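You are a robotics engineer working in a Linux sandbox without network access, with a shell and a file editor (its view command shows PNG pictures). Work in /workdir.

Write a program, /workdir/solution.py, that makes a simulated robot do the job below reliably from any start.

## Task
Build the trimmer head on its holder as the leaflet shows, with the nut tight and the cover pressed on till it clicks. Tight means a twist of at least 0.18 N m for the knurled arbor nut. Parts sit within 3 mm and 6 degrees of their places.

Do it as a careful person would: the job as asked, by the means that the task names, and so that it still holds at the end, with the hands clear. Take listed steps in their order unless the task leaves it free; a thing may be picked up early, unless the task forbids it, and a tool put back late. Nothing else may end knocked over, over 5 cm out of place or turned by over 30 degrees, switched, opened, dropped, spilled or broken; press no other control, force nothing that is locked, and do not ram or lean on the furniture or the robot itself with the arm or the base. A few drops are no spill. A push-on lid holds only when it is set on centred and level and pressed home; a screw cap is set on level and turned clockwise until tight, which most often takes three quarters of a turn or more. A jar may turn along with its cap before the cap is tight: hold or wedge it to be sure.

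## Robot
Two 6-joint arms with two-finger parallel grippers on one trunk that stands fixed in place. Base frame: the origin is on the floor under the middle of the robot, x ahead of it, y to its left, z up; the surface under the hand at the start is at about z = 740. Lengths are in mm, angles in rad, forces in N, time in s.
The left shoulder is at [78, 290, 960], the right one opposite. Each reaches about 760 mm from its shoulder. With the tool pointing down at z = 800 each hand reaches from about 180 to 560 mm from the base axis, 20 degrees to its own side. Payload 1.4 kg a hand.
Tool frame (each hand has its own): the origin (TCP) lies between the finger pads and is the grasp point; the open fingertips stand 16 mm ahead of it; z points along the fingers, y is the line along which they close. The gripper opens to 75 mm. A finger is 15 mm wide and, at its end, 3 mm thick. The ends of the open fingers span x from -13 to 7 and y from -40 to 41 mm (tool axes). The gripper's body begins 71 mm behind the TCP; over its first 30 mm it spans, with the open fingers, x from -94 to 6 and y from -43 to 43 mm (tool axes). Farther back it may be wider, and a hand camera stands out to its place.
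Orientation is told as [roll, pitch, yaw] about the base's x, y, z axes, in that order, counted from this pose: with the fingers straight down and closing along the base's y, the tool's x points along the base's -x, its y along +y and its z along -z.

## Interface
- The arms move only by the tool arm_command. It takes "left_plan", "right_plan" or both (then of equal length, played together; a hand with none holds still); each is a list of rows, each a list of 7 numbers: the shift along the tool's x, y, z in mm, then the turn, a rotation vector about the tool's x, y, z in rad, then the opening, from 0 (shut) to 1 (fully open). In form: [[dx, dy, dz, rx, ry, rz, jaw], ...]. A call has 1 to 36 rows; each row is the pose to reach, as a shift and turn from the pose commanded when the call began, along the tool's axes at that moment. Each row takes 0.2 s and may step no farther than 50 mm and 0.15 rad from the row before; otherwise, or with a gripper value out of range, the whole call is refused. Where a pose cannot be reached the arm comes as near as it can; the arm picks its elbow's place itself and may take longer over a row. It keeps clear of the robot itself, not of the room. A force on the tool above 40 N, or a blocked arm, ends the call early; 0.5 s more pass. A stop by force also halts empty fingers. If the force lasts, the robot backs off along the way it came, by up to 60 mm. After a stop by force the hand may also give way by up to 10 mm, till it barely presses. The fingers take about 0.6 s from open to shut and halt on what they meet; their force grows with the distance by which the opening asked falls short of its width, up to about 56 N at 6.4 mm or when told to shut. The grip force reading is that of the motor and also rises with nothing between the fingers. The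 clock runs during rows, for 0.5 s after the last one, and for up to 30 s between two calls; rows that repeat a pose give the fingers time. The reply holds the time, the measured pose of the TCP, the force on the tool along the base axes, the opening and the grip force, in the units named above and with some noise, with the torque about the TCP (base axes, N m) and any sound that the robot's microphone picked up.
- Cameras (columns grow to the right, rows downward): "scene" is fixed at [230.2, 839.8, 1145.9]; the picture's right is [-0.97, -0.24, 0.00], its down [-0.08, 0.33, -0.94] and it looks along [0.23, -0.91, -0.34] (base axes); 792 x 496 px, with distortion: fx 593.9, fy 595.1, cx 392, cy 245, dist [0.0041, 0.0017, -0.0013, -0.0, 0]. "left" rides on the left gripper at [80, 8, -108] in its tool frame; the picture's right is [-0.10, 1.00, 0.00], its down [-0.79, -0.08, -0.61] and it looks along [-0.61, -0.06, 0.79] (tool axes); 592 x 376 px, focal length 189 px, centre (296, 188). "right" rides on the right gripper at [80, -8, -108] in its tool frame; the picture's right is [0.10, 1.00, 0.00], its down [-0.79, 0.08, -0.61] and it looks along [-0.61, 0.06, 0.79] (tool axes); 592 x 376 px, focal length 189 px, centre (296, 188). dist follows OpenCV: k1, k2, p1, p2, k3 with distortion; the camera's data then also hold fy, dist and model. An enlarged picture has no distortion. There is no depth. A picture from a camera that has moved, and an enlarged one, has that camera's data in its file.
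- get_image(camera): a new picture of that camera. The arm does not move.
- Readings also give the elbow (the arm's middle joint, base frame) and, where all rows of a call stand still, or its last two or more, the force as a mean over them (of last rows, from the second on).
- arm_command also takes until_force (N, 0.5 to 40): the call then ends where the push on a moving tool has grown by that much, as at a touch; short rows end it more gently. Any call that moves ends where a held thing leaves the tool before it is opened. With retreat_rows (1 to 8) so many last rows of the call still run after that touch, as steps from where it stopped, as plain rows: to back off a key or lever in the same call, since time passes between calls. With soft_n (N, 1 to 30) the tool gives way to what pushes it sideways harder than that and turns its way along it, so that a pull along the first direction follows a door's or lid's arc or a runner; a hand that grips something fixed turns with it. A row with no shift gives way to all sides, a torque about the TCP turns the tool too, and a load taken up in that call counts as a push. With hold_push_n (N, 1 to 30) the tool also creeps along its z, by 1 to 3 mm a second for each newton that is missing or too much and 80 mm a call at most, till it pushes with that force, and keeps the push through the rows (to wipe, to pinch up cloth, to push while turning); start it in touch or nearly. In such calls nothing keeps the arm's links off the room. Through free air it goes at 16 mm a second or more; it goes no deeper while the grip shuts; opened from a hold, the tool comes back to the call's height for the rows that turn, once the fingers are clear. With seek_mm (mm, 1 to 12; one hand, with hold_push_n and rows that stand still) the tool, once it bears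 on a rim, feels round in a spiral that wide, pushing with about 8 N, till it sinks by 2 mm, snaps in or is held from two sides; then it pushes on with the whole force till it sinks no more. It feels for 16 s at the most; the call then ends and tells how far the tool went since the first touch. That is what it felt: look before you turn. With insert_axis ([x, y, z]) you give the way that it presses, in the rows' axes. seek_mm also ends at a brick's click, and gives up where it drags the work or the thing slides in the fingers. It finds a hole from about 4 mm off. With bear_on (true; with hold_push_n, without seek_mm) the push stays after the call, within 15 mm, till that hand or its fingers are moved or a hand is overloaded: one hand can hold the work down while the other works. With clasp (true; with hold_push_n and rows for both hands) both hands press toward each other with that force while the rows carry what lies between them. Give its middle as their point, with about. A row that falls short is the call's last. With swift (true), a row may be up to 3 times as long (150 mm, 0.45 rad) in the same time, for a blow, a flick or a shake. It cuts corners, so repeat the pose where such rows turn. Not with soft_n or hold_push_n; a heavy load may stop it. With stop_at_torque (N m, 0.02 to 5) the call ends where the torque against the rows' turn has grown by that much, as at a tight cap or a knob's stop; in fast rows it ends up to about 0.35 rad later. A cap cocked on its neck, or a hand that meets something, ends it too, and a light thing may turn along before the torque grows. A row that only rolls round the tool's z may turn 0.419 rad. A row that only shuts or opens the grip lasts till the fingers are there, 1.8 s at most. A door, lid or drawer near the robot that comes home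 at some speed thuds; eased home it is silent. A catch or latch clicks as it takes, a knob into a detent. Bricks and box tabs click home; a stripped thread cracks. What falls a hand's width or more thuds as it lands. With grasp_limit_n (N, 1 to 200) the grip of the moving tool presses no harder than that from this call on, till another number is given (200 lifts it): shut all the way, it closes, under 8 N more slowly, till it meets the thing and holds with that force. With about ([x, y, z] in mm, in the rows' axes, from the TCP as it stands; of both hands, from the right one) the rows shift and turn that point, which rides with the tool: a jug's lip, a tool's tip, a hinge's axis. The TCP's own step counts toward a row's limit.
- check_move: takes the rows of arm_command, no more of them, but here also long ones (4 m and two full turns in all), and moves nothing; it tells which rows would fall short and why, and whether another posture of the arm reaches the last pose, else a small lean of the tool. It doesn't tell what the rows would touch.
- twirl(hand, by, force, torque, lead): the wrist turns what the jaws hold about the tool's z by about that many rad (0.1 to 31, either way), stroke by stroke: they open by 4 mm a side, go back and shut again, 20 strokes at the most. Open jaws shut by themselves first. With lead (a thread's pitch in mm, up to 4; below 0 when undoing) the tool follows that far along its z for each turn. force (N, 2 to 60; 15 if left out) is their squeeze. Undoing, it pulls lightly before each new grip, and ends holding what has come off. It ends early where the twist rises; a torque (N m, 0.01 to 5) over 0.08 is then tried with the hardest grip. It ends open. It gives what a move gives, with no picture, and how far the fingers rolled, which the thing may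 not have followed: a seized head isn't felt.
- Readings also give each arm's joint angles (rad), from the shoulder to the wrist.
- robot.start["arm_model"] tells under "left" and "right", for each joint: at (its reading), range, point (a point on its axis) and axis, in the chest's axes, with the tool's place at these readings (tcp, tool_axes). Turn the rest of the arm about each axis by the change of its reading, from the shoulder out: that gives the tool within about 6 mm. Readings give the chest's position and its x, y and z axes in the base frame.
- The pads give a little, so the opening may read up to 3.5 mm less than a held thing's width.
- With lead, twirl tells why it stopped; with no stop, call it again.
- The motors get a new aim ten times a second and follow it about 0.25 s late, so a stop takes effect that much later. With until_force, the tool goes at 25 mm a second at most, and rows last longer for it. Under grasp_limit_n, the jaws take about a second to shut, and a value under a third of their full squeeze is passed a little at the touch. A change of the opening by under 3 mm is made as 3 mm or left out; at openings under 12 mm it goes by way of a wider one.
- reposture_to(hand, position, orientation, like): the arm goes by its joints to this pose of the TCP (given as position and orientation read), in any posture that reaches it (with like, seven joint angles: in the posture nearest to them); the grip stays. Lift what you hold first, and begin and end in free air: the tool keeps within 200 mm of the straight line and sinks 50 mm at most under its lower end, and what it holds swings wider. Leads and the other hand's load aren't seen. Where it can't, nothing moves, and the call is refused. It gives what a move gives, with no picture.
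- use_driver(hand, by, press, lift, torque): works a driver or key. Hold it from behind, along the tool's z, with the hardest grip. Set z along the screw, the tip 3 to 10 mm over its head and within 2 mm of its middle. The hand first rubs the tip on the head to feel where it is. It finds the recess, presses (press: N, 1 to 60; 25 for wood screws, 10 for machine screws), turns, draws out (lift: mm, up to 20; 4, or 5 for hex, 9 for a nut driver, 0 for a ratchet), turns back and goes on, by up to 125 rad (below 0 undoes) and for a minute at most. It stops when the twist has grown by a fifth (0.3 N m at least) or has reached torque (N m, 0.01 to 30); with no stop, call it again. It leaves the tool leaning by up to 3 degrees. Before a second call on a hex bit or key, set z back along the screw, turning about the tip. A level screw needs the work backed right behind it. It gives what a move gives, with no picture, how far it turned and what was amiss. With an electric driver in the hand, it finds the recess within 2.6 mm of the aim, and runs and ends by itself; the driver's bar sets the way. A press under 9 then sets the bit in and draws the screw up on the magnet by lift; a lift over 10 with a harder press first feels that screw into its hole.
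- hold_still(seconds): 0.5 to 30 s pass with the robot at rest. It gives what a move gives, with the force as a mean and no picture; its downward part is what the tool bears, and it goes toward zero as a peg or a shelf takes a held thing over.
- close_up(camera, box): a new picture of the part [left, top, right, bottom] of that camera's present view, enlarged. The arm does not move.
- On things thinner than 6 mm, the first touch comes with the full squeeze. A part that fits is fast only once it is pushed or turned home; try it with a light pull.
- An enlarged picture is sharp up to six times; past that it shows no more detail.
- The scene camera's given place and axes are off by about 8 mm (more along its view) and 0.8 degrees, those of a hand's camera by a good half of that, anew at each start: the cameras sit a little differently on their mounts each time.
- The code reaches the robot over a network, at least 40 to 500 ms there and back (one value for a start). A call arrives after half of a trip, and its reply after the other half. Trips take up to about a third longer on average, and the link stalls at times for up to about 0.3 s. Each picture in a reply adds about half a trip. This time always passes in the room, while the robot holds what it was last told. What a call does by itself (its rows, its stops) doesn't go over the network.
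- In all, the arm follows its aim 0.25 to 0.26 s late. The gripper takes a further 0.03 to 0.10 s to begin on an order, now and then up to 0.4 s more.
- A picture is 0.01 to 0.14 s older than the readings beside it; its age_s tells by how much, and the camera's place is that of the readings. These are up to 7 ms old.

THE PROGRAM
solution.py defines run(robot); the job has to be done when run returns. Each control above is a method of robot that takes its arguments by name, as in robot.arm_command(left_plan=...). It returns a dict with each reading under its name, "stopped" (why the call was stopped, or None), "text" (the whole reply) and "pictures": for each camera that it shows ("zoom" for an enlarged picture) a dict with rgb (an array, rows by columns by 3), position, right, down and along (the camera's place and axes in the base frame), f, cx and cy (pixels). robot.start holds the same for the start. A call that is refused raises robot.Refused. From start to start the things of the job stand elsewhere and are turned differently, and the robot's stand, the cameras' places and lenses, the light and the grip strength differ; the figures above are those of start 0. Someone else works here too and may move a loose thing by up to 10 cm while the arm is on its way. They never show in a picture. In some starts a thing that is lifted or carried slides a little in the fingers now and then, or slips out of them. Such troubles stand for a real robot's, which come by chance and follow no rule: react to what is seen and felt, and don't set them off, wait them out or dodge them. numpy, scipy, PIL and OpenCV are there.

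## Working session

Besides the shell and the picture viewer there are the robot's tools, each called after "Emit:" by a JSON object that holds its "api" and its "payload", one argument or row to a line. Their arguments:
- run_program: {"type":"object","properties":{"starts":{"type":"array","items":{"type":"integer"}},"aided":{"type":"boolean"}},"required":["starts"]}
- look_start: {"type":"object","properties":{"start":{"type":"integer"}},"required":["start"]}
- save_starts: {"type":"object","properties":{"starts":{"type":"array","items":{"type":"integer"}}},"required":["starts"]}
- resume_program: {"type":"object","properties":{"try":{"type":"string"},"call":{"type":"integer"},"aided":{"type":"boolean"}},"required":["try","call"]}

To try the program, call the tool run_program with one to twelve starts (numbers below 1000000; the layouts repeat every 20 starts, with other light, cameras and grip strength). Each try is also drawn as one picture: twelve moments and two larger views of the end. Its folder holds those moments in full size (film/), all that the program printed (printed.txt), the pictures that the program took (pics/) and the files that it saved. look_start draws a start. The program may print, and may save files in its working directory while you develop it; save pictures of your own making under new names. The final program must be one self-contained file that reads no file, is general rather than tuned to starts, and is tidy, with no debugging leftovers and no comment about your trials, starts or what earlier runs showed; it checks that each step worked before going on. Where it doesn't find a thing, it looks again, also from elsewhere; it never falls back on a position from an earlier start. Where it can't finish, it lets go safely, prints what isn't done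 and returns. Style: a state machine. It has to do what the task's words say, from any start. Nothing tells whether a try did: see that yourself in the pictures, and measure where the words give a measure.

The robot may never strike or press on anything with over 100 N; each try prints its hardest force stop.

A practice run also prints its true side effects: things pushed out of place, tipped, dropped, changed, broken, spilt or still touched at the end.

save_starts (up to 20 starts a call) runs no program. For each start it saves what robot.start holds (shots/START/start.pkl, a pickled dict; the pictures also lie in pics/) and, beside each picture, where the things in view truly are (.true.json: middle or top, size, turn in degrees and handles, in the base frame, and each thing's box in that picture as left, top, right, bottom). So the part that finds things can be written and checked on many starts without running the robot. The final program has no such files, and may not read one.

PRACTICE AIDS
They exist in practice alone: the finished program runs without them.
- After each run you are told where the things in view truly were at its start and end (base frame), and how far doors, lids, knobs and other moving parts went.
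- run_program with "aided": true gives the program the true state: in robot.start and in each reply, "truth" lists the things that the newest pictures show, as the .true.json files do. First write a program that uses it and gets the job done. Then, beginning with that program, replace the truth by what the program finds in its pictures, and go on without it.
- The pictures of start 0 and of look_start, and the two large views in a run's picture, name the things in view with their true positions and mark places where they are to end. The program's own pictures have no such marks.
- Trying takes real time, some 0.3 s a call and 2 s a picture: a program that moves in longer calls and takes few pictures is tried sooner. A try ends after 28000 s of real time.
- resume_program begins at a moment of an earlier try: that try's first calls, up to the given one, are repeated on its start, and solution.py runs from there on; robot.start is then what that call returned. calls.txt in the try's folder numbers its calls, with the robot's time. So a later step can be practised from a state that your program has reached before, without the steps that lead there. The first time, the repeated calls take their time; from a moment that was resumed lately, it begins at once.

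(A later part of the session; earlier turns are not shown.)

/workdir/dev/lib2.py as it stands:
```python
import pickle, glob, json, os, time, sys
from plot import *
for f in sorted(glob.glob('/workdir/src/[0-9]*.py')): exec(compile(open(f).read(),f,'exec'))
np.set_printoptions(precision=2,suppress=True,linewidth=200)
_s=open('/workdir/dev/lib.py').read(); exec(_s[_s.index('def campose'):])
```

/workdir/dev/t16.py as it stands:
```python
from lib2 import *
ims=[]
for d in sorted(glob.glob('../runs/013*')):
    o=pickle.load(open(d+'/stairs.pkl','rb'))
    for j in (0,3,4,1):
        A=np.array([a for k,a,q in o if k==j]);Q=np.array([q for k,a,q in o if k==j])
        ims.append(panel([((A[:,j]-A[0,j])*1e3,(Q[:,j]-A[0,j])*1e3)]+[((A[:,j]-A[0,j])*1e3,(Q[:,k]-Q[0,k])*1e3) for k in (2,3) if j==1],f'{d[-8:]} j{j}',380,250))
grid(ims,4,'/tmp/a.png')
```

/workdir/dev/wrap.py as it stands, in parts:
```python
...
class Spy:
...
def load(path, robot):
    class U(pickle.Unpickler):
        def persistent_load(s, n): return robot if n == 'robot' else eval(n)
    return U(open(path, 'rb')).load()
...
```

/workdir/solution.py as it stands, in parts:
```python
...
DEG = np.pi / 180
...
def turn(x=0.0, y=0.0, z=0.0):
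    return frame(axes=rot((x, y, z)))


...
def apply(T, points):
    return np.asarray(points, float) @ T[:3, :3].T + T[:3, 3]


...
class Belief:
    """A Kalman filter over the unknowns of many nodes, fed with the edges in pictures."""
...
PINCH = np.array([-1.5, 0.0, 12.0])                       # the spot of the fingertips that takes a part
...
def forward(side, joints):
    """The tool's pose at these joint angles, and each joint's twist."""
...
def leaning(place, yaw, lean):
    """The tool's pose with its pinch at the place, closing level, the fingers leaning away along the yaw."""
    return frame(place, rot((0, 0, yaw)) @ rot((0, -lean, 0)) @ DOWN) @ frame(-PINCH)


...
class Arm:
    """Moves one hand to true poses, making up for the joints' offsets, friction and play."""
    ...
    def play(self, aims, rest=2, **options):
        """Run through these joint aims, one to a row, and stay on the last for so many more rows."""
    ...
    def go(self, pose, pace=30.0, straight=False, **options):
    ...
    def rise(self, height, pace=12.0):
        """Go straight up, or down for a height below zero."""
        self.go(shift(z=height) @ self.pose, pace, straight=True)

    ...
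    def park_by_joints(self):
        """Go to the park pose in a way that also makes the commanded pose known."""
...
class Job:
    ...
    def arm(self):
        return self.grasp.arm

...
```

Emit:
{"api": "run_program", "payload": {
  "starts": [3,30,33],
  "aided": true
}}

```text
start 3: the program ran to its end; ended at 110 s after 103 calls; force stops 0; side effects: none; picture: runs/013_start3/film.png
truly, at the start (base frame, mm): guard cup middle [376.0, 86.0, 746.0], turned -98.0 degrees; spool housing middle [492.0, 307.0, 759.0], turned -92.0 degrees; line eyelet middle [481.0, 178.0, 751.0], turned -99.0 degrees; line eyelet middle [589.0, 141.0, 751.0], turned -68.0 degrees; spool spring middle [451.0, -39.0, 752.0], turned -123.0 degrees; wound spool middle [465.0, -288.0, 771.0], turned -110.0 degrees; knurled arbor nut middle [391.0, -112.0, 751.0], turned -121.0 degrees; spool cover middle [613.0, -312.0, 750.0], turned -62.0 degrees
truly, at the end (base frame, mm): guard cup middle [376.0, 86.0, 746.0], turned -98.0 degrees; spool housing middle [492.0, 307.0, 759.0], turned -92.0 degrees; line eyelet middle [481.0, 178.0, 751.0], turned -99.0 degrees; line eyelet middle [589.0, 141.0, 751.0], turned -68.0 degrees; spool spring middle [451.0, -39.0, 752.0], turned -123.0 degrees; wound spool middle [465.0, -288.0, 771.0], turned -110.0 degrees; knurled arbor nut middle [391.0, -112.0, 751.0], turned -121.0 degrees; spool cover middle [613.0, -312.0, 750.0], turned -62.0 degrees; leaflet middle [773.0, 47.0, 873.0], turned -100.0 degrees

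start 30: the program ran to its end; ended at 107 s after 103 calls; force stops 0; side effects: none; picture: runs/013_start30/film.png
truly, at the start (base frame, mm): guard cup middle [343.0, 104.0, 746.0], turned -116.0 degrees; spool housing middle [380.0, 270.0, 759.0], turned -67.0 degrees; line eyelet middle [516.0, 155.0, 751.0], turned -61.0 degrees; line eyelet middle [463.0, 14.0, 751.0], turned -114.0 degrees; spool spring middle [527.0, -124.0, 752.0], turned -104.0 degrees; wound spool middle [446.0, -289.0, 771.0], turned -113.0 degrees; knurled arbor nut middle [444.0, -149.0, 751.0], turned -63.0 degrees; spool cover middle [584.0, -290.0, 750.0], turned -85.0 degrees
truly, at the end (base frame, mm): guard cup middle [343.0, 104.0, 746.0], turned -116.0 degrees; spool housing middle [380.0, 270.0, 759.0], turned -67.0 degrees; line eyelet middle [516.0, 155.0, 751.0], turned -61.0 degrees; line eyelet middle [463.0, 14.0, 751.0], turned -114.0 degrees; spool spring middle [527.0, -124.0, 752.0], turned -104.0 degrees; wound spool middle [446.0, -289.0, 771.0], turned -113.0 degrees; knurled arbor nut middle [444.0, -149.0, 751.0], turned -63.0 degrees; spool cover middle [584.0, -290.0, 750.0], turned -85.0 degrees; leaflet middle [773.0, -75.0, 873.0], turned -95.0 degrees

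start 33: the program ran to its end; ended at 127 s after 103 calls; force stops 0; side effects: none; picture: runs/013_start33/film.png
truly, at the start (base frame, mm): guard cup middle [471.0, 180.0, 746.0], turned -96.0 degrees; spool housing middle [428.0, 303.0, 759.0], turned -113.0 degrees; line eyelet middle [455.0, 48.0, 751.0], turned -100.0 degrees; line eyelet middle [612.0, 107.0, 751.0], turned -97.0 degrees; spool spring middle [542.0, -175.0, 752.0], turned -55.0 degrees; wound spool middle [468.0, -269.0, 771.0], turned -87.0 degrees; knurled arbor nut middle [459.0, -51.0, 751.0], turned -72.0 degrees; spool cover middle [608.0, -303.0, 750.0], turned -119.0 degrees
truly, at the end (base frame, mm): guard cup middle [471.0, 180.0, 746.0], turned -96.0 degrees; spool housing middle [428.0, 303.0, 759.0], turned -113.0 degrees; line eyelet middle [455.0, 48.0, 751.0], turned -100.0 degrees; line eyelet middle [612.0, 107.0, 751.0], turned -97.0 degrees; spool spring middle [542.0, -175.0, 752.0], turned -55.0 degrees; wound spool middle [468.0, -269.0, 771.0], turned -87.0 degrees; knurled arbor nut middle [459.0, -51.0, 751.0], turned -72.0 degrees; spool cover middle [608.0, -303.0, 750.0], turned -119.0 degrees; leaflet middle [791.0, 89.0, 873.0], turned -87.0 degrees
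```

```bash
cd /workdir/dev; python t16.py
```

```text
(no output)
```

View /tmp/a.png

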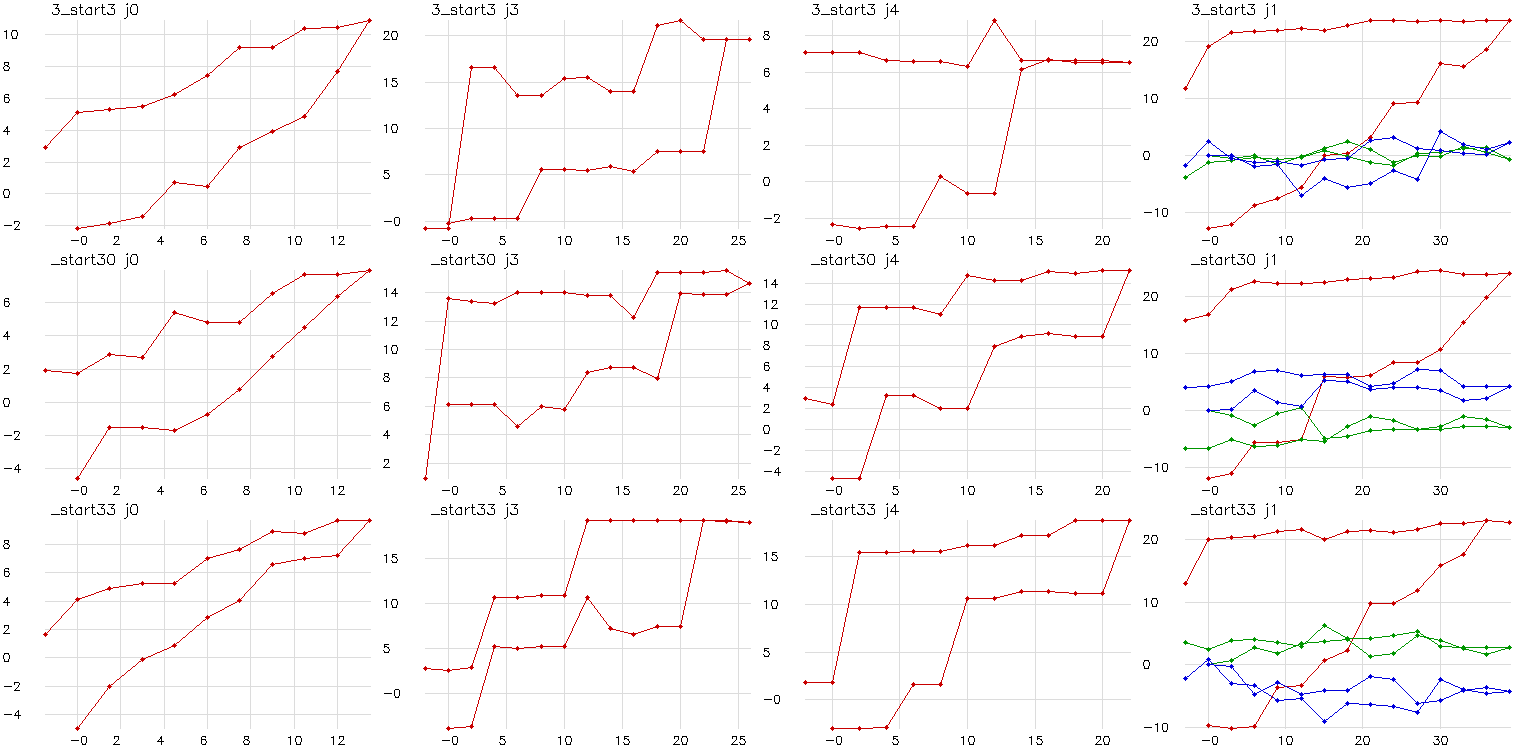

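```bash
cd /workdir; cat > dev/exp9.py <<'E'
def run(robot):
    spy=Spy(robot); b=Belief(); arm=Arm(spy,'left',b); arm.park_by_joints()
    arm.go(leaning((530,30,880),-30*DEG,38*DEG)); arm.rise(-20,5)
    out=[]; rng=np.random.default_rng(1)
    base=arm.aim.copy(); base[2]=arm.hand.joints[2]; base[5]=arm.hand.joints[5]
    for mode,(back,prof) in enumerate((([.012,-.045,0,.03,.028,0],[1,1,.5,0]),([.012,-.045,0,.03,.028,0],[1,1,.75,.5,.3,.15,.05,0]),([.016,-.05,0,.04,.04,0],[1,1,0]))):
        for k in range(7):
            a=base+rng.normal(size=6)*[.003,.003,0,.006,.006,0]
            arm.play([a+np.array(back)*f for f in prof],rest=1); q1=arm.hand.joints.copy()
            c=a+np.array([.003,0,0,.006,.005,0]); 
            arm.play([c+np.array([0,.005*f,0,0,0,0]) for f in (0,1,2)],rest=1); q2=arm.hand.joints.copy()
            out.append((mode,a,q1,q2))
    pickle.dump(out,open('stairs.pkl','wb'))
E
(cat src/[0-9]*.py dev/wrap.py dev/exp9.py) > solution.py
cat > dev/t17.py <<'E'
from lib2 import *
P=lambda q:apply(turn(z=30*DEG)@forward('left',q)[0],PINCH)
for d in sorted(glob.glob('../runs/014*')):
    o=pickle.load(open(d+'/stairs.pkl','rb'))
    for m in range(3):
        A,Q1,Q2=[np.array([r[i] for r in o if r[0]==m][1:]) for i in (1,2,3)]
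        e=np.array([P(q)-P(a) for a,q in zip(A,Q1)]); f=np.array([P(q)-P(a) for a,q in zip(Q1,Q2)])
        arc=lambda e:np.c_[e[:,0]-0.2*e[:,2],e[:,1:]]
        print(d[-7:],m,'lag',((A-Q1).mean(0)*1e3).round(),'sd',((A-Q1).std(0)*1e3).round(1),'cart sd',arc(e).std(0),'sink',arc(f).mean(0),arc(f).std(0))
E
```

```text
(no output)
```

Emit:
{"api": "run_program", "payload": {
  "starts": [3,30],
  "aided": true
}}

```text
start 3: the program ran to its end; ended at 76 s after 45 calls; force stops 0; side effects: none; picture: runs/014_start3/film.png
truly, at the start (base frame, mm): guard cup middle [376.0, 86.0, 746.0], turned -98.0 degrees; spool housing middle [492.0, 307.0, 759.0], turned -92.0 degrees; line eyelet middle [481.0, 178.0, 751.0], turned -99.0 degrees; line eyelet middle [589.0, 141.0, 751.0], turned -68.0 degrees; spool spring middle [451.0, -39.0, 752.0], turned -123.0 degrees; wound spool middle [465.0, -288.0, 771.0], turned -110.0 degrees; knurled arbor nut middle [391.0, -112.0, 751.0], turned -121.0 degrees; spool cover middle [613.0, -312.0, 750.0], turned -62.0 degrees
truly, at the end (base frame, mm): guard cup middle [376.0, 86.0, 746.0], turned -98.0 degrees; spool housing middle [492.0, 307.0, 759.0], turned -92.0 degrees; line eyelet middle [481.0, 178.0, 751.0], turned -99.0 degrees; line eyelet middle [589.0, 141.0, 751.0], turned -68.0 degrees; spool spring middle [451.0, -39.0, 752.0], turned -123.0 degrees; wound spool middle [465.0, -288.0, 771.0], turned -110.0 degrees; knurled arbor nut middle [391.0, -112.0, 751.0], turned -121.0 degrees; spool cover middle [613.0, -312.0, 750.0], turned -62.0 degrees; leaflet middle [773.0, 47.0, 873.0], turned -100.0 degrees

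start 30: the program ran to its end; ended at 74 s after 45 calls; force stops 0; side effects: none; picture: runs/014_start30/film.png
truly, at the start (base frame, mm): guard cup middle [343.0, 104.0, 746.0], turned -116.0 degrees; spool housing middle [380.0, 270.0, 759.0], turned -67.0 degrees; line eyelet middle [516.0, 155.0, 751.0], turned -61.0 degrees; line eyelet middle [463.0, 14.0, 751.0], turned -114.0 degrees; spool spring middle [527.0, -124.0, 752.0], turned -104.0 degrees; wound spool middle [446.0, -289.0, 771.0], turned -113.0 degrees; knurled arbor nut middle [444.0, -149.0, 751.0], turned -63.0 degrees; spool cover middle [584.0, -290.0, 750.0], turned -85.0 degrees
truly, at the end (base frame, mm): guard cup middle [343.0, 104.0, 746.0], turned -116.0 degrees; spool housing middle [380.0, 270.0, 759.0], turned -67.0 degrees; line eyelet middle [516.0, 155.0, 751.0], turned -61.0 degrees; line eyelet middle [463.0, 14.0, 751.0], turned -114.0 degrees; spool spring middle [527.0, -124.0, 752.0], turned -104.0 degrees; wound spool middle [446.0, -289.0, 771.0], turned -113.0 degrees; knurled arbor nut middle [444.0, -149.0, 751.0], turned -63.0 degrees; spool cover middle [584.0, -290.0, 750.0], turned -85.0 degrees; leaflet middle [773.0, -75.0, 873.0], turned -95.0 degrees
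```

```bash
cd /workdir/dev; python t17.py
```

```text
_start3 0 lag [ -3.  16.  -1. -10.  -7.   0.] sd [2.8 2.4 0.8 6.6 2.6 0.8] cart sd [1.26 1.25 1.33] sink [ 0.09 -0.4  -5.54] [0.64 0.48 1.42]
_start3 1 lag [ -4.  12.  -1.  -6. -10.  -0.] sd [1.8 1.8 1.9 3.8 2.7 1. ] cart sd [0.71 0.56 1.38] sink [-0.06 -0.63 -5.19] [0.24 0.38 0.72]
_start3 2 lag [ -5.  14.   4. -10.  -9.  -2.] sd [0.9 4.  3.3 3.  2.6 0.6] cart sd [0.53 0.78 1.91] sink [ 0.17 -0.28 -6.28] [0.34 0.25 1.7 ]
start30 0 lag [-3. 18. -6. -5. -7. -1.] sd [2.2 5.  2.  5.2 2.3 1.1] cart sd [1.2  1.   2.33] sink [ 0.14 -0.73 -6.03] [0.62 0.28 1.09]
start30 1 lag [ -4.  11.  -1.  -7. -12.   0.] sd [1.1 1.6 3.1 1.5 2.5 0.9] cart sd [0.6  0.43 0.54] sink [ 0.26 -0.82 -4.46] [0.35 0.42 1.78]
start30 2 lag [ -6.  15.   4. -10.  -7.  -0.] sd [3.  3.4 3.4 4.6 3.5 1.1] cart sd [0.79 1.08 2.27] sink [ 0.39  0.13 -5.87] [0.53 0.63 2.07]
```

```bash
cd /workdir; ls; ls src dev runs; wc -l src/*.py; cat build.sh; cat src/10_geom.py src/20_mesh.py src/30_parts.py
```

```text
__pycache__
build.sh
dev
mont.py
pics
runs
shots
solution.py
src
start0
dev:
base.py
cams.pkl
exp1.py
exp2.py
exp3.py
exp4.py
exp5.py
exp6.py
exp7.py
exp8.py
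exp9.py
finger.pkl
fit1.pkl
kin.py
kin0.py
lib.py
lib2.py
p0_geom.py
p1_mesh.py
p2_view.py
plot.py
scenecams.pkl
shapefit.py
shapes_par.py
t1.py
t10.py
t11.py
t12.py
t13.py
t14.py
t15.py
t16.py
t17.py
t2.py
t3.py
t4.py
t5.py
t6.py
t7.py
t8.py
t9.py
wrap.py

runs:
002_start3
003_start3
004_start14
004_start16
004_start3
005_start3
006_start3
007_start18
007_start19
007_start5
007_start9
008_start1
009_start1
010_start20
010_start22
010_start25
010_start26
010_start27
010_start30
010_start31
010_start33
010_start35
010_start37
011_start3
012_start3
013_start3
013_start30
013_start33
014_start3
014_start30

src:
10_geom.py
20_mesh.py
30_parts.py
40_vision.py
45_camera.py
50_arm.py
60_bench.py
70_job.py
   77 src/10_geom.py
  110 src/20_mesh.py
  106 src/30_parts.py
  267 src/40_vision.py
   22 src/45_camera.py
  215 src/50_arm.py
  206 src/60_bench.py
  284 src/70_job.py
 1287 total
#!/bin/bash
# build.sh final | build.sh [STOP] [RESUME pickle] [state]
cd /workdir
if [ "$1" = final ]; then cat src/[0-9]*.py | grep -v '#DEV' > solution.py
else (cat src/[0-9]*.py dev/wrap.py; echo "STOP='$1'; RESUME='${2:+/workdir/runs/$2}'; RESUME_STATE='$3'") > solution.py; fi
python -m py_compile solution.py
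from dataclasses import dataclass
from itertools import product

import cv2
import numpy as np
from scipy.spatial.transform import Rotation

# ---------------------------------------------------------------- geometry (mm, rad)

BENCH_Z = 740.0
UP = np.array([0.0, 0.0, 1.0])
DOWN = np.diag([-1.0, 1.0, -1.0])
DEG = np.pi / 180
SIDE = {"left": 1, "right": -1}


def rot(vector):
    return cv2.Rodrigues(np.asarray(vector, float))[0]


def rotvec(matrix):
    return Rotation.from_matrix(matrix).as_rotvec()


def frame(place=(0, 0, 0), axes=None):
    T = np.eye(4)
    T[:3, 3] = place
    if axes is not None:
        T[:3, :3] = axes
    return T


def shift(x=0.0, y=0.0, z=0.0):
    return frame((x, y, z))


def turn(x=0.0, y=0.0, z=0.0):
    return frame(axes=rot((x, y, z)))


def inv(T):
    return frame(-T[:3, :3].T @ T[:3, 3], T[:3, :3].T)


def apply(T, points):
    return np.asarray(points, float) @ T[:3, :3].T + T[:3, 3]


def as_vector(T):
    return np.r_[T[:3, 3], rotvec(T[:3, :3])]


def as_frame(vector):
    return frame(vector[:3], rot(vector[3:]))


def blend(A, B, part):
    """The pose that lies the given part of the way from A to B."""
    return A @ as_frame(as_vector(inv(A) @ B) * part)


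def heading(T):
    return np.arctan2(T[1, 0] - T[0, 1], T[0, 0] + T[1, 1])


def tilt(T):
    return np.arccos(np.clip(T[2, 2], -1, 1))


def wrap(angle, period=2 * np.pi):
    return (angle + period / 2) % period - period / 2


def upright(place, yaw=0.0):
    return frame(place, rot((0, 0, yaw)))


# ---------------------------------------------------------------- shapes


def loft(rings, closed=False, crease=35):
    """A solid through rings of points that run counter-clockwise; capped unless closed on itself."""
    count, n = len(rings), len(rings[0])
    faces = []
    for k in range(count if closed else count - 1):
        a, b = k * n, (k + 1) % count * n
        for i in range(n):
            j = (i + 1) % n
            faces += [(a + i, a + j, b + j), (a + i, b + j, b + i)]
    if not closed:
        top = (count - 1) * n
        for i in range(1, n - 1):
            faces += [(0, i + 1, i), (top, top + i, top + i + 1)]
    return np.concatenate(rings).astype(float), np.array(faces), crease


def lathe(profile, sides=32, closed=False, crease=35):
    angles = np.arange(sides) * 2 * np.pi / sides
    rings = [np.c_[r * np.cos(angles), r * np.sin(angles), np.full(sides, z)] for r, z in profile]
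    return loft(rings, closed, crease)


def prism(outline, low, high, crease=35):
    return loft([np.c_[outline, np.full(len(outline), z)] for z in (low, high)], crease=crease)


def oblong(x, y, cut=0.0):
    if not cut:
        return np.array([(x, y), (-x, y), (-x, -y), (x, -y)], float)
    half = np.array([(x, y - cut), (x - cut, y), (cut - x, y), (-x, y - cut)], float)
    return np.r_[half, -half]


def bevelled(x, y, low, high, cut, crease=35):
    levels = ((cut, low), (0, low + cut), (0, high - cut), (cut, high))
    rings = [np.c_[oblong(x - d, y - d, cut - 0.6 * d), np.full(8, z)] for d, z in levels]
    return loft(rings, crease=crease)


def placed(solid, T):
    return apply(T, solid[0]), solid[1], solid[2]


class Shape:
    """A triangle mesh that tells which of its edges show from a viewpoint.

    Solids with a crease of None only hide things and give no edges of their own."""

    def __init__(self, solids):
        vertices, faces, creases, count = [], [], [], 0
        for points, triangles, crease in solids:
            vertices.append(points)
            faces.append(triangles + count)
            creases += [crease] * len(triangles)
            count += len(points)
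        self.vertices, self.faces = np.concatenate(vertices), np.concatenate(faces)
        corners = self.vertices[self.faces]
        normals = np.cross(corners[:, 1] - corners[:, 0], corners[:, 2] - corners[:, 0])
        self.normals = normals / (np.linalg.norm(normals, axis=1, keepdims=True) + 1e-12)
        self.anchors = corners[:, 0]
        owner = {(f[i], f[(i + 1) % 3]): k for k, f in enumerate(self.faces.tolist()) for i in range(3)}
        edges = np.array([(a, b, k, owner[b, a]) for (a, b), k in owner.items()
                          if a < b and (b, a) in owner and creases[k] is not None], int).reshape(-1, 4)
        bend = np.sum(self.normals[edges[:, 2]] * self.normals[edges[:, 3]], axis=1)
        self.edges = edges[bend < 0.9999]
        self.sharp = bend[bend < 0.9999] < np.cos(np.array([creases[k] for k in self.edges[:, 2]]) * DEG)
        self.middle = (self.vertices.min(0) + self.vertices.max(0)) / 2
        self.radius = np.linalg.norm(self.vertices - self.middle, axis=1).max()

    def facing(self, eye):
        return np.sum(self.normals * (eye - self.anchors), axis=1) > 0

    def contour(self, eye, spacing):
        """Points on the creases and the silhouette seen from eye, and the edges' directions there."""
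        front = self.facing(eye)
        one, other = front[self.edges[:, 2]], front[self.edges[:, 3]]
        edges = self.edges[(one != other) | (self.sharp & one)]
        starts = self.vertices[edges[:, 0]]
        spans = self.vertices[edges[:, 1]] - starts
        lengths = np.linalg.norm(spans, axis=1) + 1e-9
        ends = np.cumsum(lengths)
        marks = np.arange(spacing / 2, lengths.sum(), spacing)
        k = np.searchsorted(ends, marks)
        parts = (1 - (ends[k] - marks) / lengths[k])[:, None]
        return starts[k] + spans[k] * parts, spans[k] / lengths[k, None]

    def hides(self, eye, points, slack=0.5):
        """Which of the points lie behind this shape as seen from eye (all in the shape's frame)."""
        hidden = np.zeros(len(points), bool)
        rays = points - eye
        reach = np.linalg.norm(rays, axis=1)
        rays = rays / reach[:, None]
        near = np.flatnonzero(np.linalg.norm(np.cross(rays, self.middle - eye), axis=1) < self.radius)
        if not len(near):
            return hidden
        front = self.facing(eye)
        a, b, c = np.moveaxis(self.vertices[self.faces[front]] - eye, 1, 0)
        inside = np.ones((len(near), len(a)), bool)
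        for p, q in ((a, b), (b, c), (c, a)):
            inside &= rays[near] @ np.cross(p, q).T <= 1e-9
        i, k = np.nonzero(inside)
        normals = self.normals[front][k]
        depth = np.sum(normals * a[k], axis=1) / (np.sum(normals * rays[near[i]], axis=1) - 1e-12)
        hidden[near[i[(depth > 0) & (depth < reach[near[i]] - slack)]]] = True
        return hidden


# ---------------------------------------------------------------- the things (origin: middle of the foot)


def holder_shape():
    solids = [
        bevelled(55, 65, 0, 6, 1.5, crease=70),
        bevelled(28, 32, 5, 24, 3.5, crease=70),
        lathe([(26, 24), (26, 32), (22, 35), (22, 48)], crease=30),
        bevelled(6.6, 9.6, 46, 55, 1.3, crease=70),
        lathe([(4.1, 55), (4.1, 69)], 16),
        placed(prism(oblong(5.6, 28.1), 0, 0.2), shift(-28, 0, 14.8) @ turn(y=-90 * DEG)),
        placed(lathe([(17, 10), (17, 80), (14, 80), (14, 118)], 12, crease=None), shift(z=22) @ turn(y=82 * DEG)),
    ]
    for x, y in oblong(44, 54):
        solids += [placed(lathe([(6.9, 6), (6.9, 7)], 16), shift(x, y)),
                   placed(lathe([(5.2, 7), (5.2, 13)], 6), shift(x, y))]
    return Shape(solids)


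def housing_shape():
    hole = oblong(10, 7, 2)
    rim = 22 * hole / np.linalg.norm(hole, axis=1, keepdims=True)
    points, faces, _ = loft([np.c_[ring, np.full(8, z)] for ring, z in ((rim, 4), (hole, 4), (hole, 0), (rim, 0))])
    floor = [(points, faces[:48], 60), lathe([(47.7, 0), (47.7, 4), (14, 4), (14, 0)], closed=True, crease=None)]
    section = np.array([(45, 0, 0), (45, 0, 38), (48, 0, 38), (48, 0, 0)])
    wall = loft([section @ rot((0, 0, a)).T for a in np.linspace(20 * DEG, 160 * DEG, 13)])
    ear = np.array([(6.4, 16), (17.4, 16), (17.4, 38), (7.4, 38), (6.4, 36)])
    outward = frame((42.5, 0, 0), [[0, 0, 1], [1, 0, 0], [0, 1, 0]])
    half = [wall] + [placed(prism(outline, 0, 5, crease=50), outward)
                     for outline in (ear, ear[::-1] * [-1, 1], oblong(17.4, 6.5) + [0, 9.5])]
    return Shape(floor + half + [placed(solid, turn(z=np.pi)) for solid in half])


def eyelet_shape():
    flanges = [placed(prism(oblong(0.8, 9.85), 0, 20.9), shift(x)) for x in (-3.8, 3.8)]
    bore = placed(lathe([(2.65, -5.25), (2.65, 5.25)], 12), shift(z=10.4) @ turn(y=90 * DEG))
    return Shape(flanges + [prism(oblong(3, 5.8), 0.5, 20.9), bore])


def finger_shape():
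    """The finger on the tool's +y side, its tip's inner face at y = 0, with its share of the gripper's body."""
    levels = ((-27, 6, -46.6, 2, 14.5), (-10, 6, -30.7, 0.85, 7.5), (14.5, 6, -8, -0.1, 3.3), (16, 5.5, -5.3, -0.1, 3))
    rings = [np.array([(far, inner, z), (near, inner, z), (near - 1, outer, z), (far, outer - 0.7, z)])
             for z, near, far, inner, outer in levels]
    points, faces, _ = loft(rings)
    root = [np.array([(far, 3, z), (6, 3, z), (6, 25, z), (far, 25, z)]) for z, far in ((-62, -96), (-45, -84))]
    return Shape([(points, np.r_[faces[:-4], faces[-3::2]], 179), loft(root + rings[:1], crease=None)])


def body_shape():
    return Shape([placed(prism(oblong(51, 43), -82, -60, crease=None), shift(-44)),
                  placed(lathe([(30, -200), (30, -82)], 8, crease=None), shift(-44))])


def is_purple(red, green, blue):
    return green < 0.75 * np.minimum(red, blue)


def is_warm(red, green, blue):
    return blue < 0.5 * red


def is_plain(red, green, blue):
    return (blue > 0.55 * red) & (green > 0.8 * np.minimum(red, blue))


@dataclass(frozen=True)
class Kind:
    """What is known of a part beforehand; heights are in mm."""

    name: str
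    shape: Shape
    radius: float
    height: float
    tint: object            # test that the part's colour passes
    share: float = 0.6      # how much of its picture has that colour, at least
    clear: float = 0.25     # the support that tells it from other things
    round: bool = True      # if not, it looks the same after half a turn
    grip_height: float = 0  # where the fingertips take it
    grip_width: float = 0
    grip_aside: float = 0   # distance of the grip from the part's axis
    squeeze: float = 20     # N
    entry: float = 0        # height of its foot on the holder when it first meets what guides it
    seat: float = 0         # height of its foot on the holder when it is home


HOLDER = Kind("holder", holder_shape(), 85, 69, is_plain, round=False)
CUP = Kind("guard cup", Shape([lathe([(28, 0), (28, 13), (12, 13), (12, 10), (25, 10), (25, 0)], closed=True)]),
           28, 13, is_plain, grip_height=9.5, grip_width=56, entry=48, seat=38)
HOUSING = Kind("spool housing", housing_shape(), 48, 38, is_purple, share=0.4, round=False,
               grip_height=24, grip_width=4, grip_aside=46.3, squeeze=30, entry=55, seat=51)
NUT = Kind("arbor nut", Shape([lathe([(13.65, 0), (13.65, 16), (7.85, 16), (7.85, 21.5), (6.75, 23)], 24, crease=45)]),
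           13.65, 23, is_warm, share=0.4, grip_height=12.5, grip_width=27.3, entry=69, seat=55)
EYELET = Kind("line eyelet", eyelet_shape(), 11, 21, is_plain, round=False,
              grip_height=12.5, grip_width=10, squeeze=30, entry=89, seat=67)
SPRING = Kind("spool spring", Shape([lathe([(10.65, 0), (10.65, 23), (8.6, 23), (8.6, 0)], 24, closed=True)]),
              10.65, 23, is_plain, grip_height=16, grip_width=21.3, squeeze=12, entry=78, seat=71)
SPOOL = Kind("wound spool", Shape([lathe([(38.5, 0), (38.5, 3), (34.7, 3), (34.7, 23), (38.5, 23), (38.5, 26),
                                          (20, 26), (20, 54), (17, 60)], crease=45)]),
             38.5, 60, is_warm, share=0.1, grip_height=44, grip_width=40, entry=95, seat=60)
COVER = Kind("spool cover", Shape([lathe([(54.5, 0), (54.5, 10), (27, 10), (27, 21), (21, 21), (21, 7), (50, 7),
                                          (50, 0)], closed=True)]),
             54.5, 21, is_plain, grip_height=19, grip_width=54, squeeze=30, entry=118, seat=82)
FINGER, BODY = finger_shape(), body_shape()
```

```bash
cd /workdir; cat src/40_vision.py src/45_camera.py
```

```text
# ---------------------------------------------------------------- fitting shapes to pictures

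EDGE_FLOOR, EDGE_FULL = 3.0, 12.0


def edge_quality(strength):
    excess = np.maximum(strength - EDGE_FLOOR, 0)
    return excess / (excess + EDGE_FULL)


class Node:
    """A pose in a tree of frames. Its six unknowns are shifts along and turns about its own axes."""

    units = np.repeat([1, DEG], 3)

    def __init__(self, local, parent=None, shape=None):
        self.local, self.parent, self.shape = local, parent, shape

    @property
    def pose(self):
        return self.local if self.parent is None else self.parent.pose @ self.local

    def chain(self):
        return [self] + (self.parent.chain() if self.parent else [])

    def twists(self):
        """For each unknown a column: how the base's origin moves and how things turn with it."""
        pose = self.pose
        axes = pose[:3, :3]
        return np.block([[axes, np.cross(pose[:3, 3], axes.T).T], [np.zeros((3, 3)), axes]])

    def nudge(self, step):
        self.local = self.local @ as_frame(step)


class View:
    """One picture, tied to the node of the camera that took it."""

    def __init__(self, picture, node):
        self.node, self.rgb = node, np.asarray(picture["rgb"])
        self.f, self.centre = picture["f"], np.array([picture["cx"], picture["cy"]]) - 0.5
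        self.size = np.array(self.rgb.shape[1::-1])
        self.tones = np.sqrt(self.rgb.astype(np.float32) + 6) * 16
        self.levels = {}

    def project(self, points):
        local = apply(inv(self.node.pose), points)
        depth = np.maximum(local[..., 2:], 1e-3)
        return self.centre + self.f * local[..., :2] / depth, depth[..., 0]

    def scale(self, thing):
        """Pixels to the mm at the thing."""
        return self.f / max(self.project(apply(thing.pose, thing.shape.middle))[1], 30)

    def within(self, pixels, border=0.0):
        return np.all((pixels >= border) & (pixels <= self.size - 1 - border), axis=-1)

    def smoothed(self, blur):
        if blur not in self.levels:
            self.levels[blur] = cv2.GaussianBlur(self.tones, (0, 0), blur)
        return self.levels[blur]

    def outline(self, thing, others=(), step=4.0, limit=500):
        """The visible edge points of a thing in its own frame, and their normals in the picture."""
        pose, eye = thing.pose, self.node.pose[:3, 3]
        spacing = max(step / self.scale(thing), thing.shape.radius * 25 / limit)
        points, along = thing.shape.contour(apply(inv(pose), eye), spacing)
        world = apply(pose, points)
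        pixels, depth = self.project(world)
        tangents = (self.project(apply(pose, points + along * 0.1))[0] - pixels) * depth[:, None] / self.f * 10
        length = np.linalg.norm(tangents, axis=1)
        keep = self.within(pixels, 3) & (depth > 10) & (length > 0.25)
        for other in dict.fromkeys([thing, *others]):
            back = inv(other.pose)
            keep[keep] = ~other.shape.hides(apply(back, eye), apply(back, world[keep]))
        return points[keep], tangents[keep, ::-1] * [1, -1] / length[keep, None]

    def profiles(self, pixels, normals, reach, blur):
        """The strength of the edge at each offset along the normals, and those offsets."""
        step = max(0.5, blur / 2)
        offsets = np.arange(-np.ceil(reach / step) - 2, np.ceil(reach / step) + 3) * step
        line = pixels[:, None] + offsets[:, None] * normals[:, None]
        tangents = normals[:, None, ::-1] * [1, -1]
        left, middle, right = (
            cv2.remap(self.smoothed(blur), (line + tangents * k * (0.7 + blur)).astype(np.float32), None,
                      cv2.INTER_CUBIC, borderMode=cv2.BORDER_REPLICATE) for k in (-1, 0, 1))
        mean = (left + middle + right) / 3
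        across = np.linalg.norm(mean[:, 2:] - mean[:, :-2], axis=2) / (2 * step)
        along = np.linalg.norm(right - left, axis=2)[:, 1:-1] / (2 * (0.7 + blur))
        return across * across ** 2 / (across ** 2 + 4 * along ** 2 + 1e-6) * (0.6 + blur), offsets[1:-1]

    def colours(self, pixels):
        u, v = pixels[self.within(pixels)].astype(int).T
        return self.smoothed(1.4)[v, u]

    def tinted(self, kind, pose):
        """The share of a part's picture that has its colour."""
        corners = self.project(apply(pose, kind.shape.vertices))[0]
        mask = np.zeros(self.rgb.shape[:2], np.uint8)
        cv2.fillConvexPoly(mask, cv2.convexHull(np.clip(corners, -1e4, 1e4).astype(np.int32)), 1)
        return float(kind.tint(*self.rgb[mask > 0].T.astype(float)).sum() / max(mask.sum(), 1))

    def edge_maps(self, shrink):
        """For eight directions, how much each place of the shrunken picture looks like such an edge."""
        if ("maps", shrink) not in self.levels:
            size = np.round(self.size / shrink).astype(int)
            small = cv2.GaussianBlur(cv2.resize(self.tones, size, interpolation=cv2.INTER_AREA), (0, 0), 0.6)
            gx, gy = (cv2.Sobel(small, -1, *order) / 8 for order in ((1, 0), (0, 1)))
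            slopes = [np.linalg.norm(gx * np.cos(a) + gy * np.sin(a), axis=2) for a in np.arange(8) * np.pi / 8]
            maps = [edge_quality(1.4 * (slopes[k] - 1.5 * slopes[k - 4])).astype(np.float32) for k in range(8)]
            maps = [cv2.GaussianBlur(m, (0, 0), 0.7) - 0.7 * cv2.GaussianBlur(m, (0, 0), 4) for m in maps]
            maps = np.pad(np.array(maps)[:, 1:-1, 1:-1], ((0, 0), (1, 1), (1, 1)))
            self.levels["maps", shrink] = maps, size / self.size
        return self.levels["maps", shrink]


class Match:
    """The edges found near a thing's outline in one view."""

    def __init__(self, view, thing, others, reach):
        self.view, self.thing = view, thing
        blur = 0.8 if reach < 9 else 1.4 if reach < 25 else 2.4
        self.points, self.normals = view.outline(thing, others)
        self.pixels = view.project(apply(thing.pose, self.points))[0]
        if not len(self.points):
            self.offsets = self.quality = np.zeros((0, 1))
            return
        strength, offsets = view.profiles(self.pixels, self.normals, reach, blur)
        before, peak, after = strength[:, :-2], strength[:, 1:-1], strength[:, 2:]
        quality = edge_quality(peak) * ((peak >= before) & (peak > after))
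        fine = np.clip((before - after) / (2 * (before - 2 * peak + after) - 1e-9), -0.5, 0.5)
        best = np.argsort(-quality, axis=1)[:, :6]
        self.quality = np.take_along_axis(quality, best, 1)
        self.offsets = np.take_along_axis(offsets[1:-1] + fine * (offsets[1] - offsets[0]), best, 1)

    def residuals(self, width):
        """Each point's distance to its likely edge, and its weight."""
        self.world = apply(self.thing.pose, self.points)
        pixels, self.depth = self.view.project(self.world)
        gaps = self.offsets - np.sum((pixels - self.pixels) * self.normals, axis=1)[:, None]
        likely = self.quality * np.exp(-0.5 * (gaps / width) ** 2)
        total = likely.sum(1)
        self.support = likely.max(1)
        return (likely * gaps).sum(1) / (total + 1e-9), total / (total + 0.25)

    def slopes(self):
        """How the residuals change with each point's place in the base frame."""
        camera = self.view.node.pose
        local = apply(inv(camera), self.world)
        inward = -np.sum(self.normals * local[:, :2], axis=1) / self.depth
        return (np.c_[self.normals, inward] * self.view.f / self.depth[:, None]) @ camera[:3, :3].T


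class Belief:
    """A Kalman filter over the unknowns of many nodes, fed with the edges in pictures."""

    def __init__(self):
        self.blocks, self.covariance = {}, np.zeros((0, 0))

    def assume(self, node, spread):
        """Forget what was learnt of the node's error and give it this spread (mm and degrees)."""
        if node not in self.blocks:
            self.blocks[node] = slice(len(self.covariance), len(self.covariance) + 6)
            self.covariance = np.pad(self.covariance, (0, 6))
        self.covariance[self.blocks[node]] = self.covariance[:, self.blocks[node]] = 0
        self.loosen(node, np.maximum(spread, 1e-3))

    def loosen(self, node, spread):
        self.covariance[self.blocks[node], self.blocks[node]] += np.diag((spread * node.units) ** 2)

    def remember(self):
        return self.covariance.copy(), {node: dict(vars(node)) for node in self.blocks}

    def recall(self, memory):
        self.covariance = memory[0].copy()
        for node, state in memory[1].items():
            vars(node).update(state)

    def twists(self, thing, seen_from):
        """How the thing moves against another node with each unknown."""
        twists = np.zeros((6, len(self.covariance)))
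        for sign, end in ((1, thing), (-1, seen_from)):
            for node in end.chain():
                if node in self.blocks:
                    twists[:, self.blocks[node]] += sign * node.twists()
        return twists

    def observe(self, view, thing, pose):
        """Learn that the thing shows in the view about where it would at this pose."""
        here, there = (apply(T, thing.shape.middle) for T in (thing.pose, pose))
        ray = there - view.node.pose[:3, 3]
        across = np.linalg.svd(ray[None])[2][1:]
        rows = np.c_[across, np.cross(here, across)] @ self.twists(thing, view.node)
        gain = self.covariance @ rows.T @ np.linalg.inv(rows @ self.covariance @ rows.T + np.eye(2) * 1.2 ** 2)
        self.correct(gain @ across @ (there - here))
        self.covariance = self.covariance - gain @ rows @ self.covariance

    def correct(self, step):
        for node, block in self.blocks.items():
            node.nudge(step[block])

    def doubt(self, view, thing):
        """The spread, in pixels, of where the thing shows in the view."""
        world = apply(thing.pose, thing.shape.middle + np.r_[np.eye(3), -np.eye(3)] * thing.shape.radius / 2)
        twists, camera = self.twists(thing, view.node), view.node.pose
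        across = [np.c_[np.tile(axis, (6, 1)), np.cross(world, axis)] @ twists for axis in camera[:3, :2].T]
        variance = sum(np.sum(rows @ self.covariance * rows, axis=1).mean() for rows in across)
        return np.sqrt(variance) * view.f / max(view.project(world)[1].mean(), 50)

    def fit(self, pairs, others=(), widest=np.inf):
        """Move the nodes till the outlines of the (view, thing) pairs lie on edges; gives each one's support.

        The others may hide the things. Edges are sought no farther than widest (mm) from an outline."""
        scales = [view.scale(thing) for view, thing in pairs]
        doubts = [min(2 * self.doubt(*pair), widest * scale, 60) for pair, scale in zip(pairs, scales)]
        stiffness, moved = np.linalg.inv(self.covariance), np.zeros(len(self.covariance))
        for shrink in (1, 2.3, 5, 12, 30):
            finest = [max(0.5 * scale, 2.5) for scale in scales]
            spans = np.maximum(np.array(doubts) / shrink, finest)
            matches = [Match(view, thing, others, 1.3 * span) for (view, thing), span in zip(pairs, spans)]
            for part in (0.6, 0.5, 0.4, 0.3, 0.25, 0.25):
                normal, pull = stiffness.copy(), -stiffness @ moved
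                for match, span in zip(matches, spans):
                    width = max(span * part, 0.7)
                    gaps, weights = match.residuals(width)
                    weights = weights / (width ** 2 * (2 + weights.sum() / 100))
                    slopes = match.slopes()
                    rows = np.c_[slopes, np.cross(match.world, slopes)]
                    twists = self.twists(match.thing, match.view.node)
                    normal += twists.T @ (rows.T @ (rows * weights[:, None])) @ twists
                    pull += twists.T @ (rows.T @ (gaps * weights))
                step = np.linalg.solve(normal, pull)
                moved += step
                self.correct(step)
            if np.all(spans <= finest):
                break
        covariance = np.linalg.inv(normal)
        self.covariance = (covariance + covariance.T) / 2
        return [float(match.support.sum() / max(len(match.support), 15)) for match in matches]


def scan(view, thing, reach, yaws=(0.0,), others=(), grain=1.0, level=True):
    """Try the thing at turns and at offsets, level or else across the view; gives the best score and pose."""
    start, camera = thing.pose, view.node.pose
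    maps, factor = view.edge_maps(max(1.0, np.round(grain * view.scale(thing) * 1.5) / 2))
    steps = np.arange(-reach, reach + grain / 2, grain)
    offsets = np.stack(np.meshgrid(steps, steps, [0.0]), -1).reshape(-1, 3)
    if not level:
        ray = apply(start, thing.shape.middle) - camera[:3, 3]
        offsets = offsets @ np.linalg.svd(ray[None])[2][::-1]
    shifts = (offsets @ camera[:3, :3]).astype(np.float32).T[:, :, None]
    best = (-1.0, start)
    for yaw in yaws:
        pose = frame(start[:3, 3], rot((0, 0, yaw)) @ start[:3, :3])
        points, normals = view.outline(Node(pose, shape=thing.shape), others, step=2.0, limit=200)
        if len(points) < 12:
            continue
        directions = np.round(np.arctan2(normals[:, 1], normals[:, 0]) * 8 / np.pi).astype(int) % 8
        x, y, depth = apply(inv(camera) @ pose, points).astype(np.float32).T[:, None] + shifts
        u, v = (np.clip((along * view.f / np.maximum(depth, 1) + middle + 0.5) * k, 0, size - 1).astype(int)
                for along, middle, k, size in zip((x, y), view.centre, factor, maps.shape[:0:-1]))
        scores = maps[directions, v, u].sum(1) / (len(points) + 8)
        if scores.max() > best[0]:
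            best = (float(scores.max()), frame(offsets[scores.argmax()]) @ pose)
    return best


class Camera(Node):
    def __init__(self, name, picture, local, parent=None):
        super().__init__(local, parent)
        self.name, self.whole = name, View(picture, self)

    def box(self, robot, middle, zoom):
        """An enlarged picture around a pixel of the whole view."""
        half = self.whole.size / np.clip(zoom, 1.05, 6) / 2
        middle = np.clip(middle, half, self.whole.size - half)
        reply = robot.close_up(camera=self.name, box=np.r_[middle - half, middle + half].tolist())
        return View(reply["pictures"]["zoom"], self)

    def frame_in(self, robot, points, margin):
        """The closest picture of these points and so many mm around them; None if they are out of sight."""
        pixels, depth = self.whole.project(points)
        if depth.min() < 20 or not self.whole.within(pixels.mean(0)):
            return None
        border = margin * self.whole.f / depth.mean()
        low, high = np.maximum(pixels.min(0) - border, 0), np.minimum(pixels.max(0) + border, self.whole.size)
        return self.box(robot, (low + high) / 2, (self.whole.size / (high - low)).min())
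```

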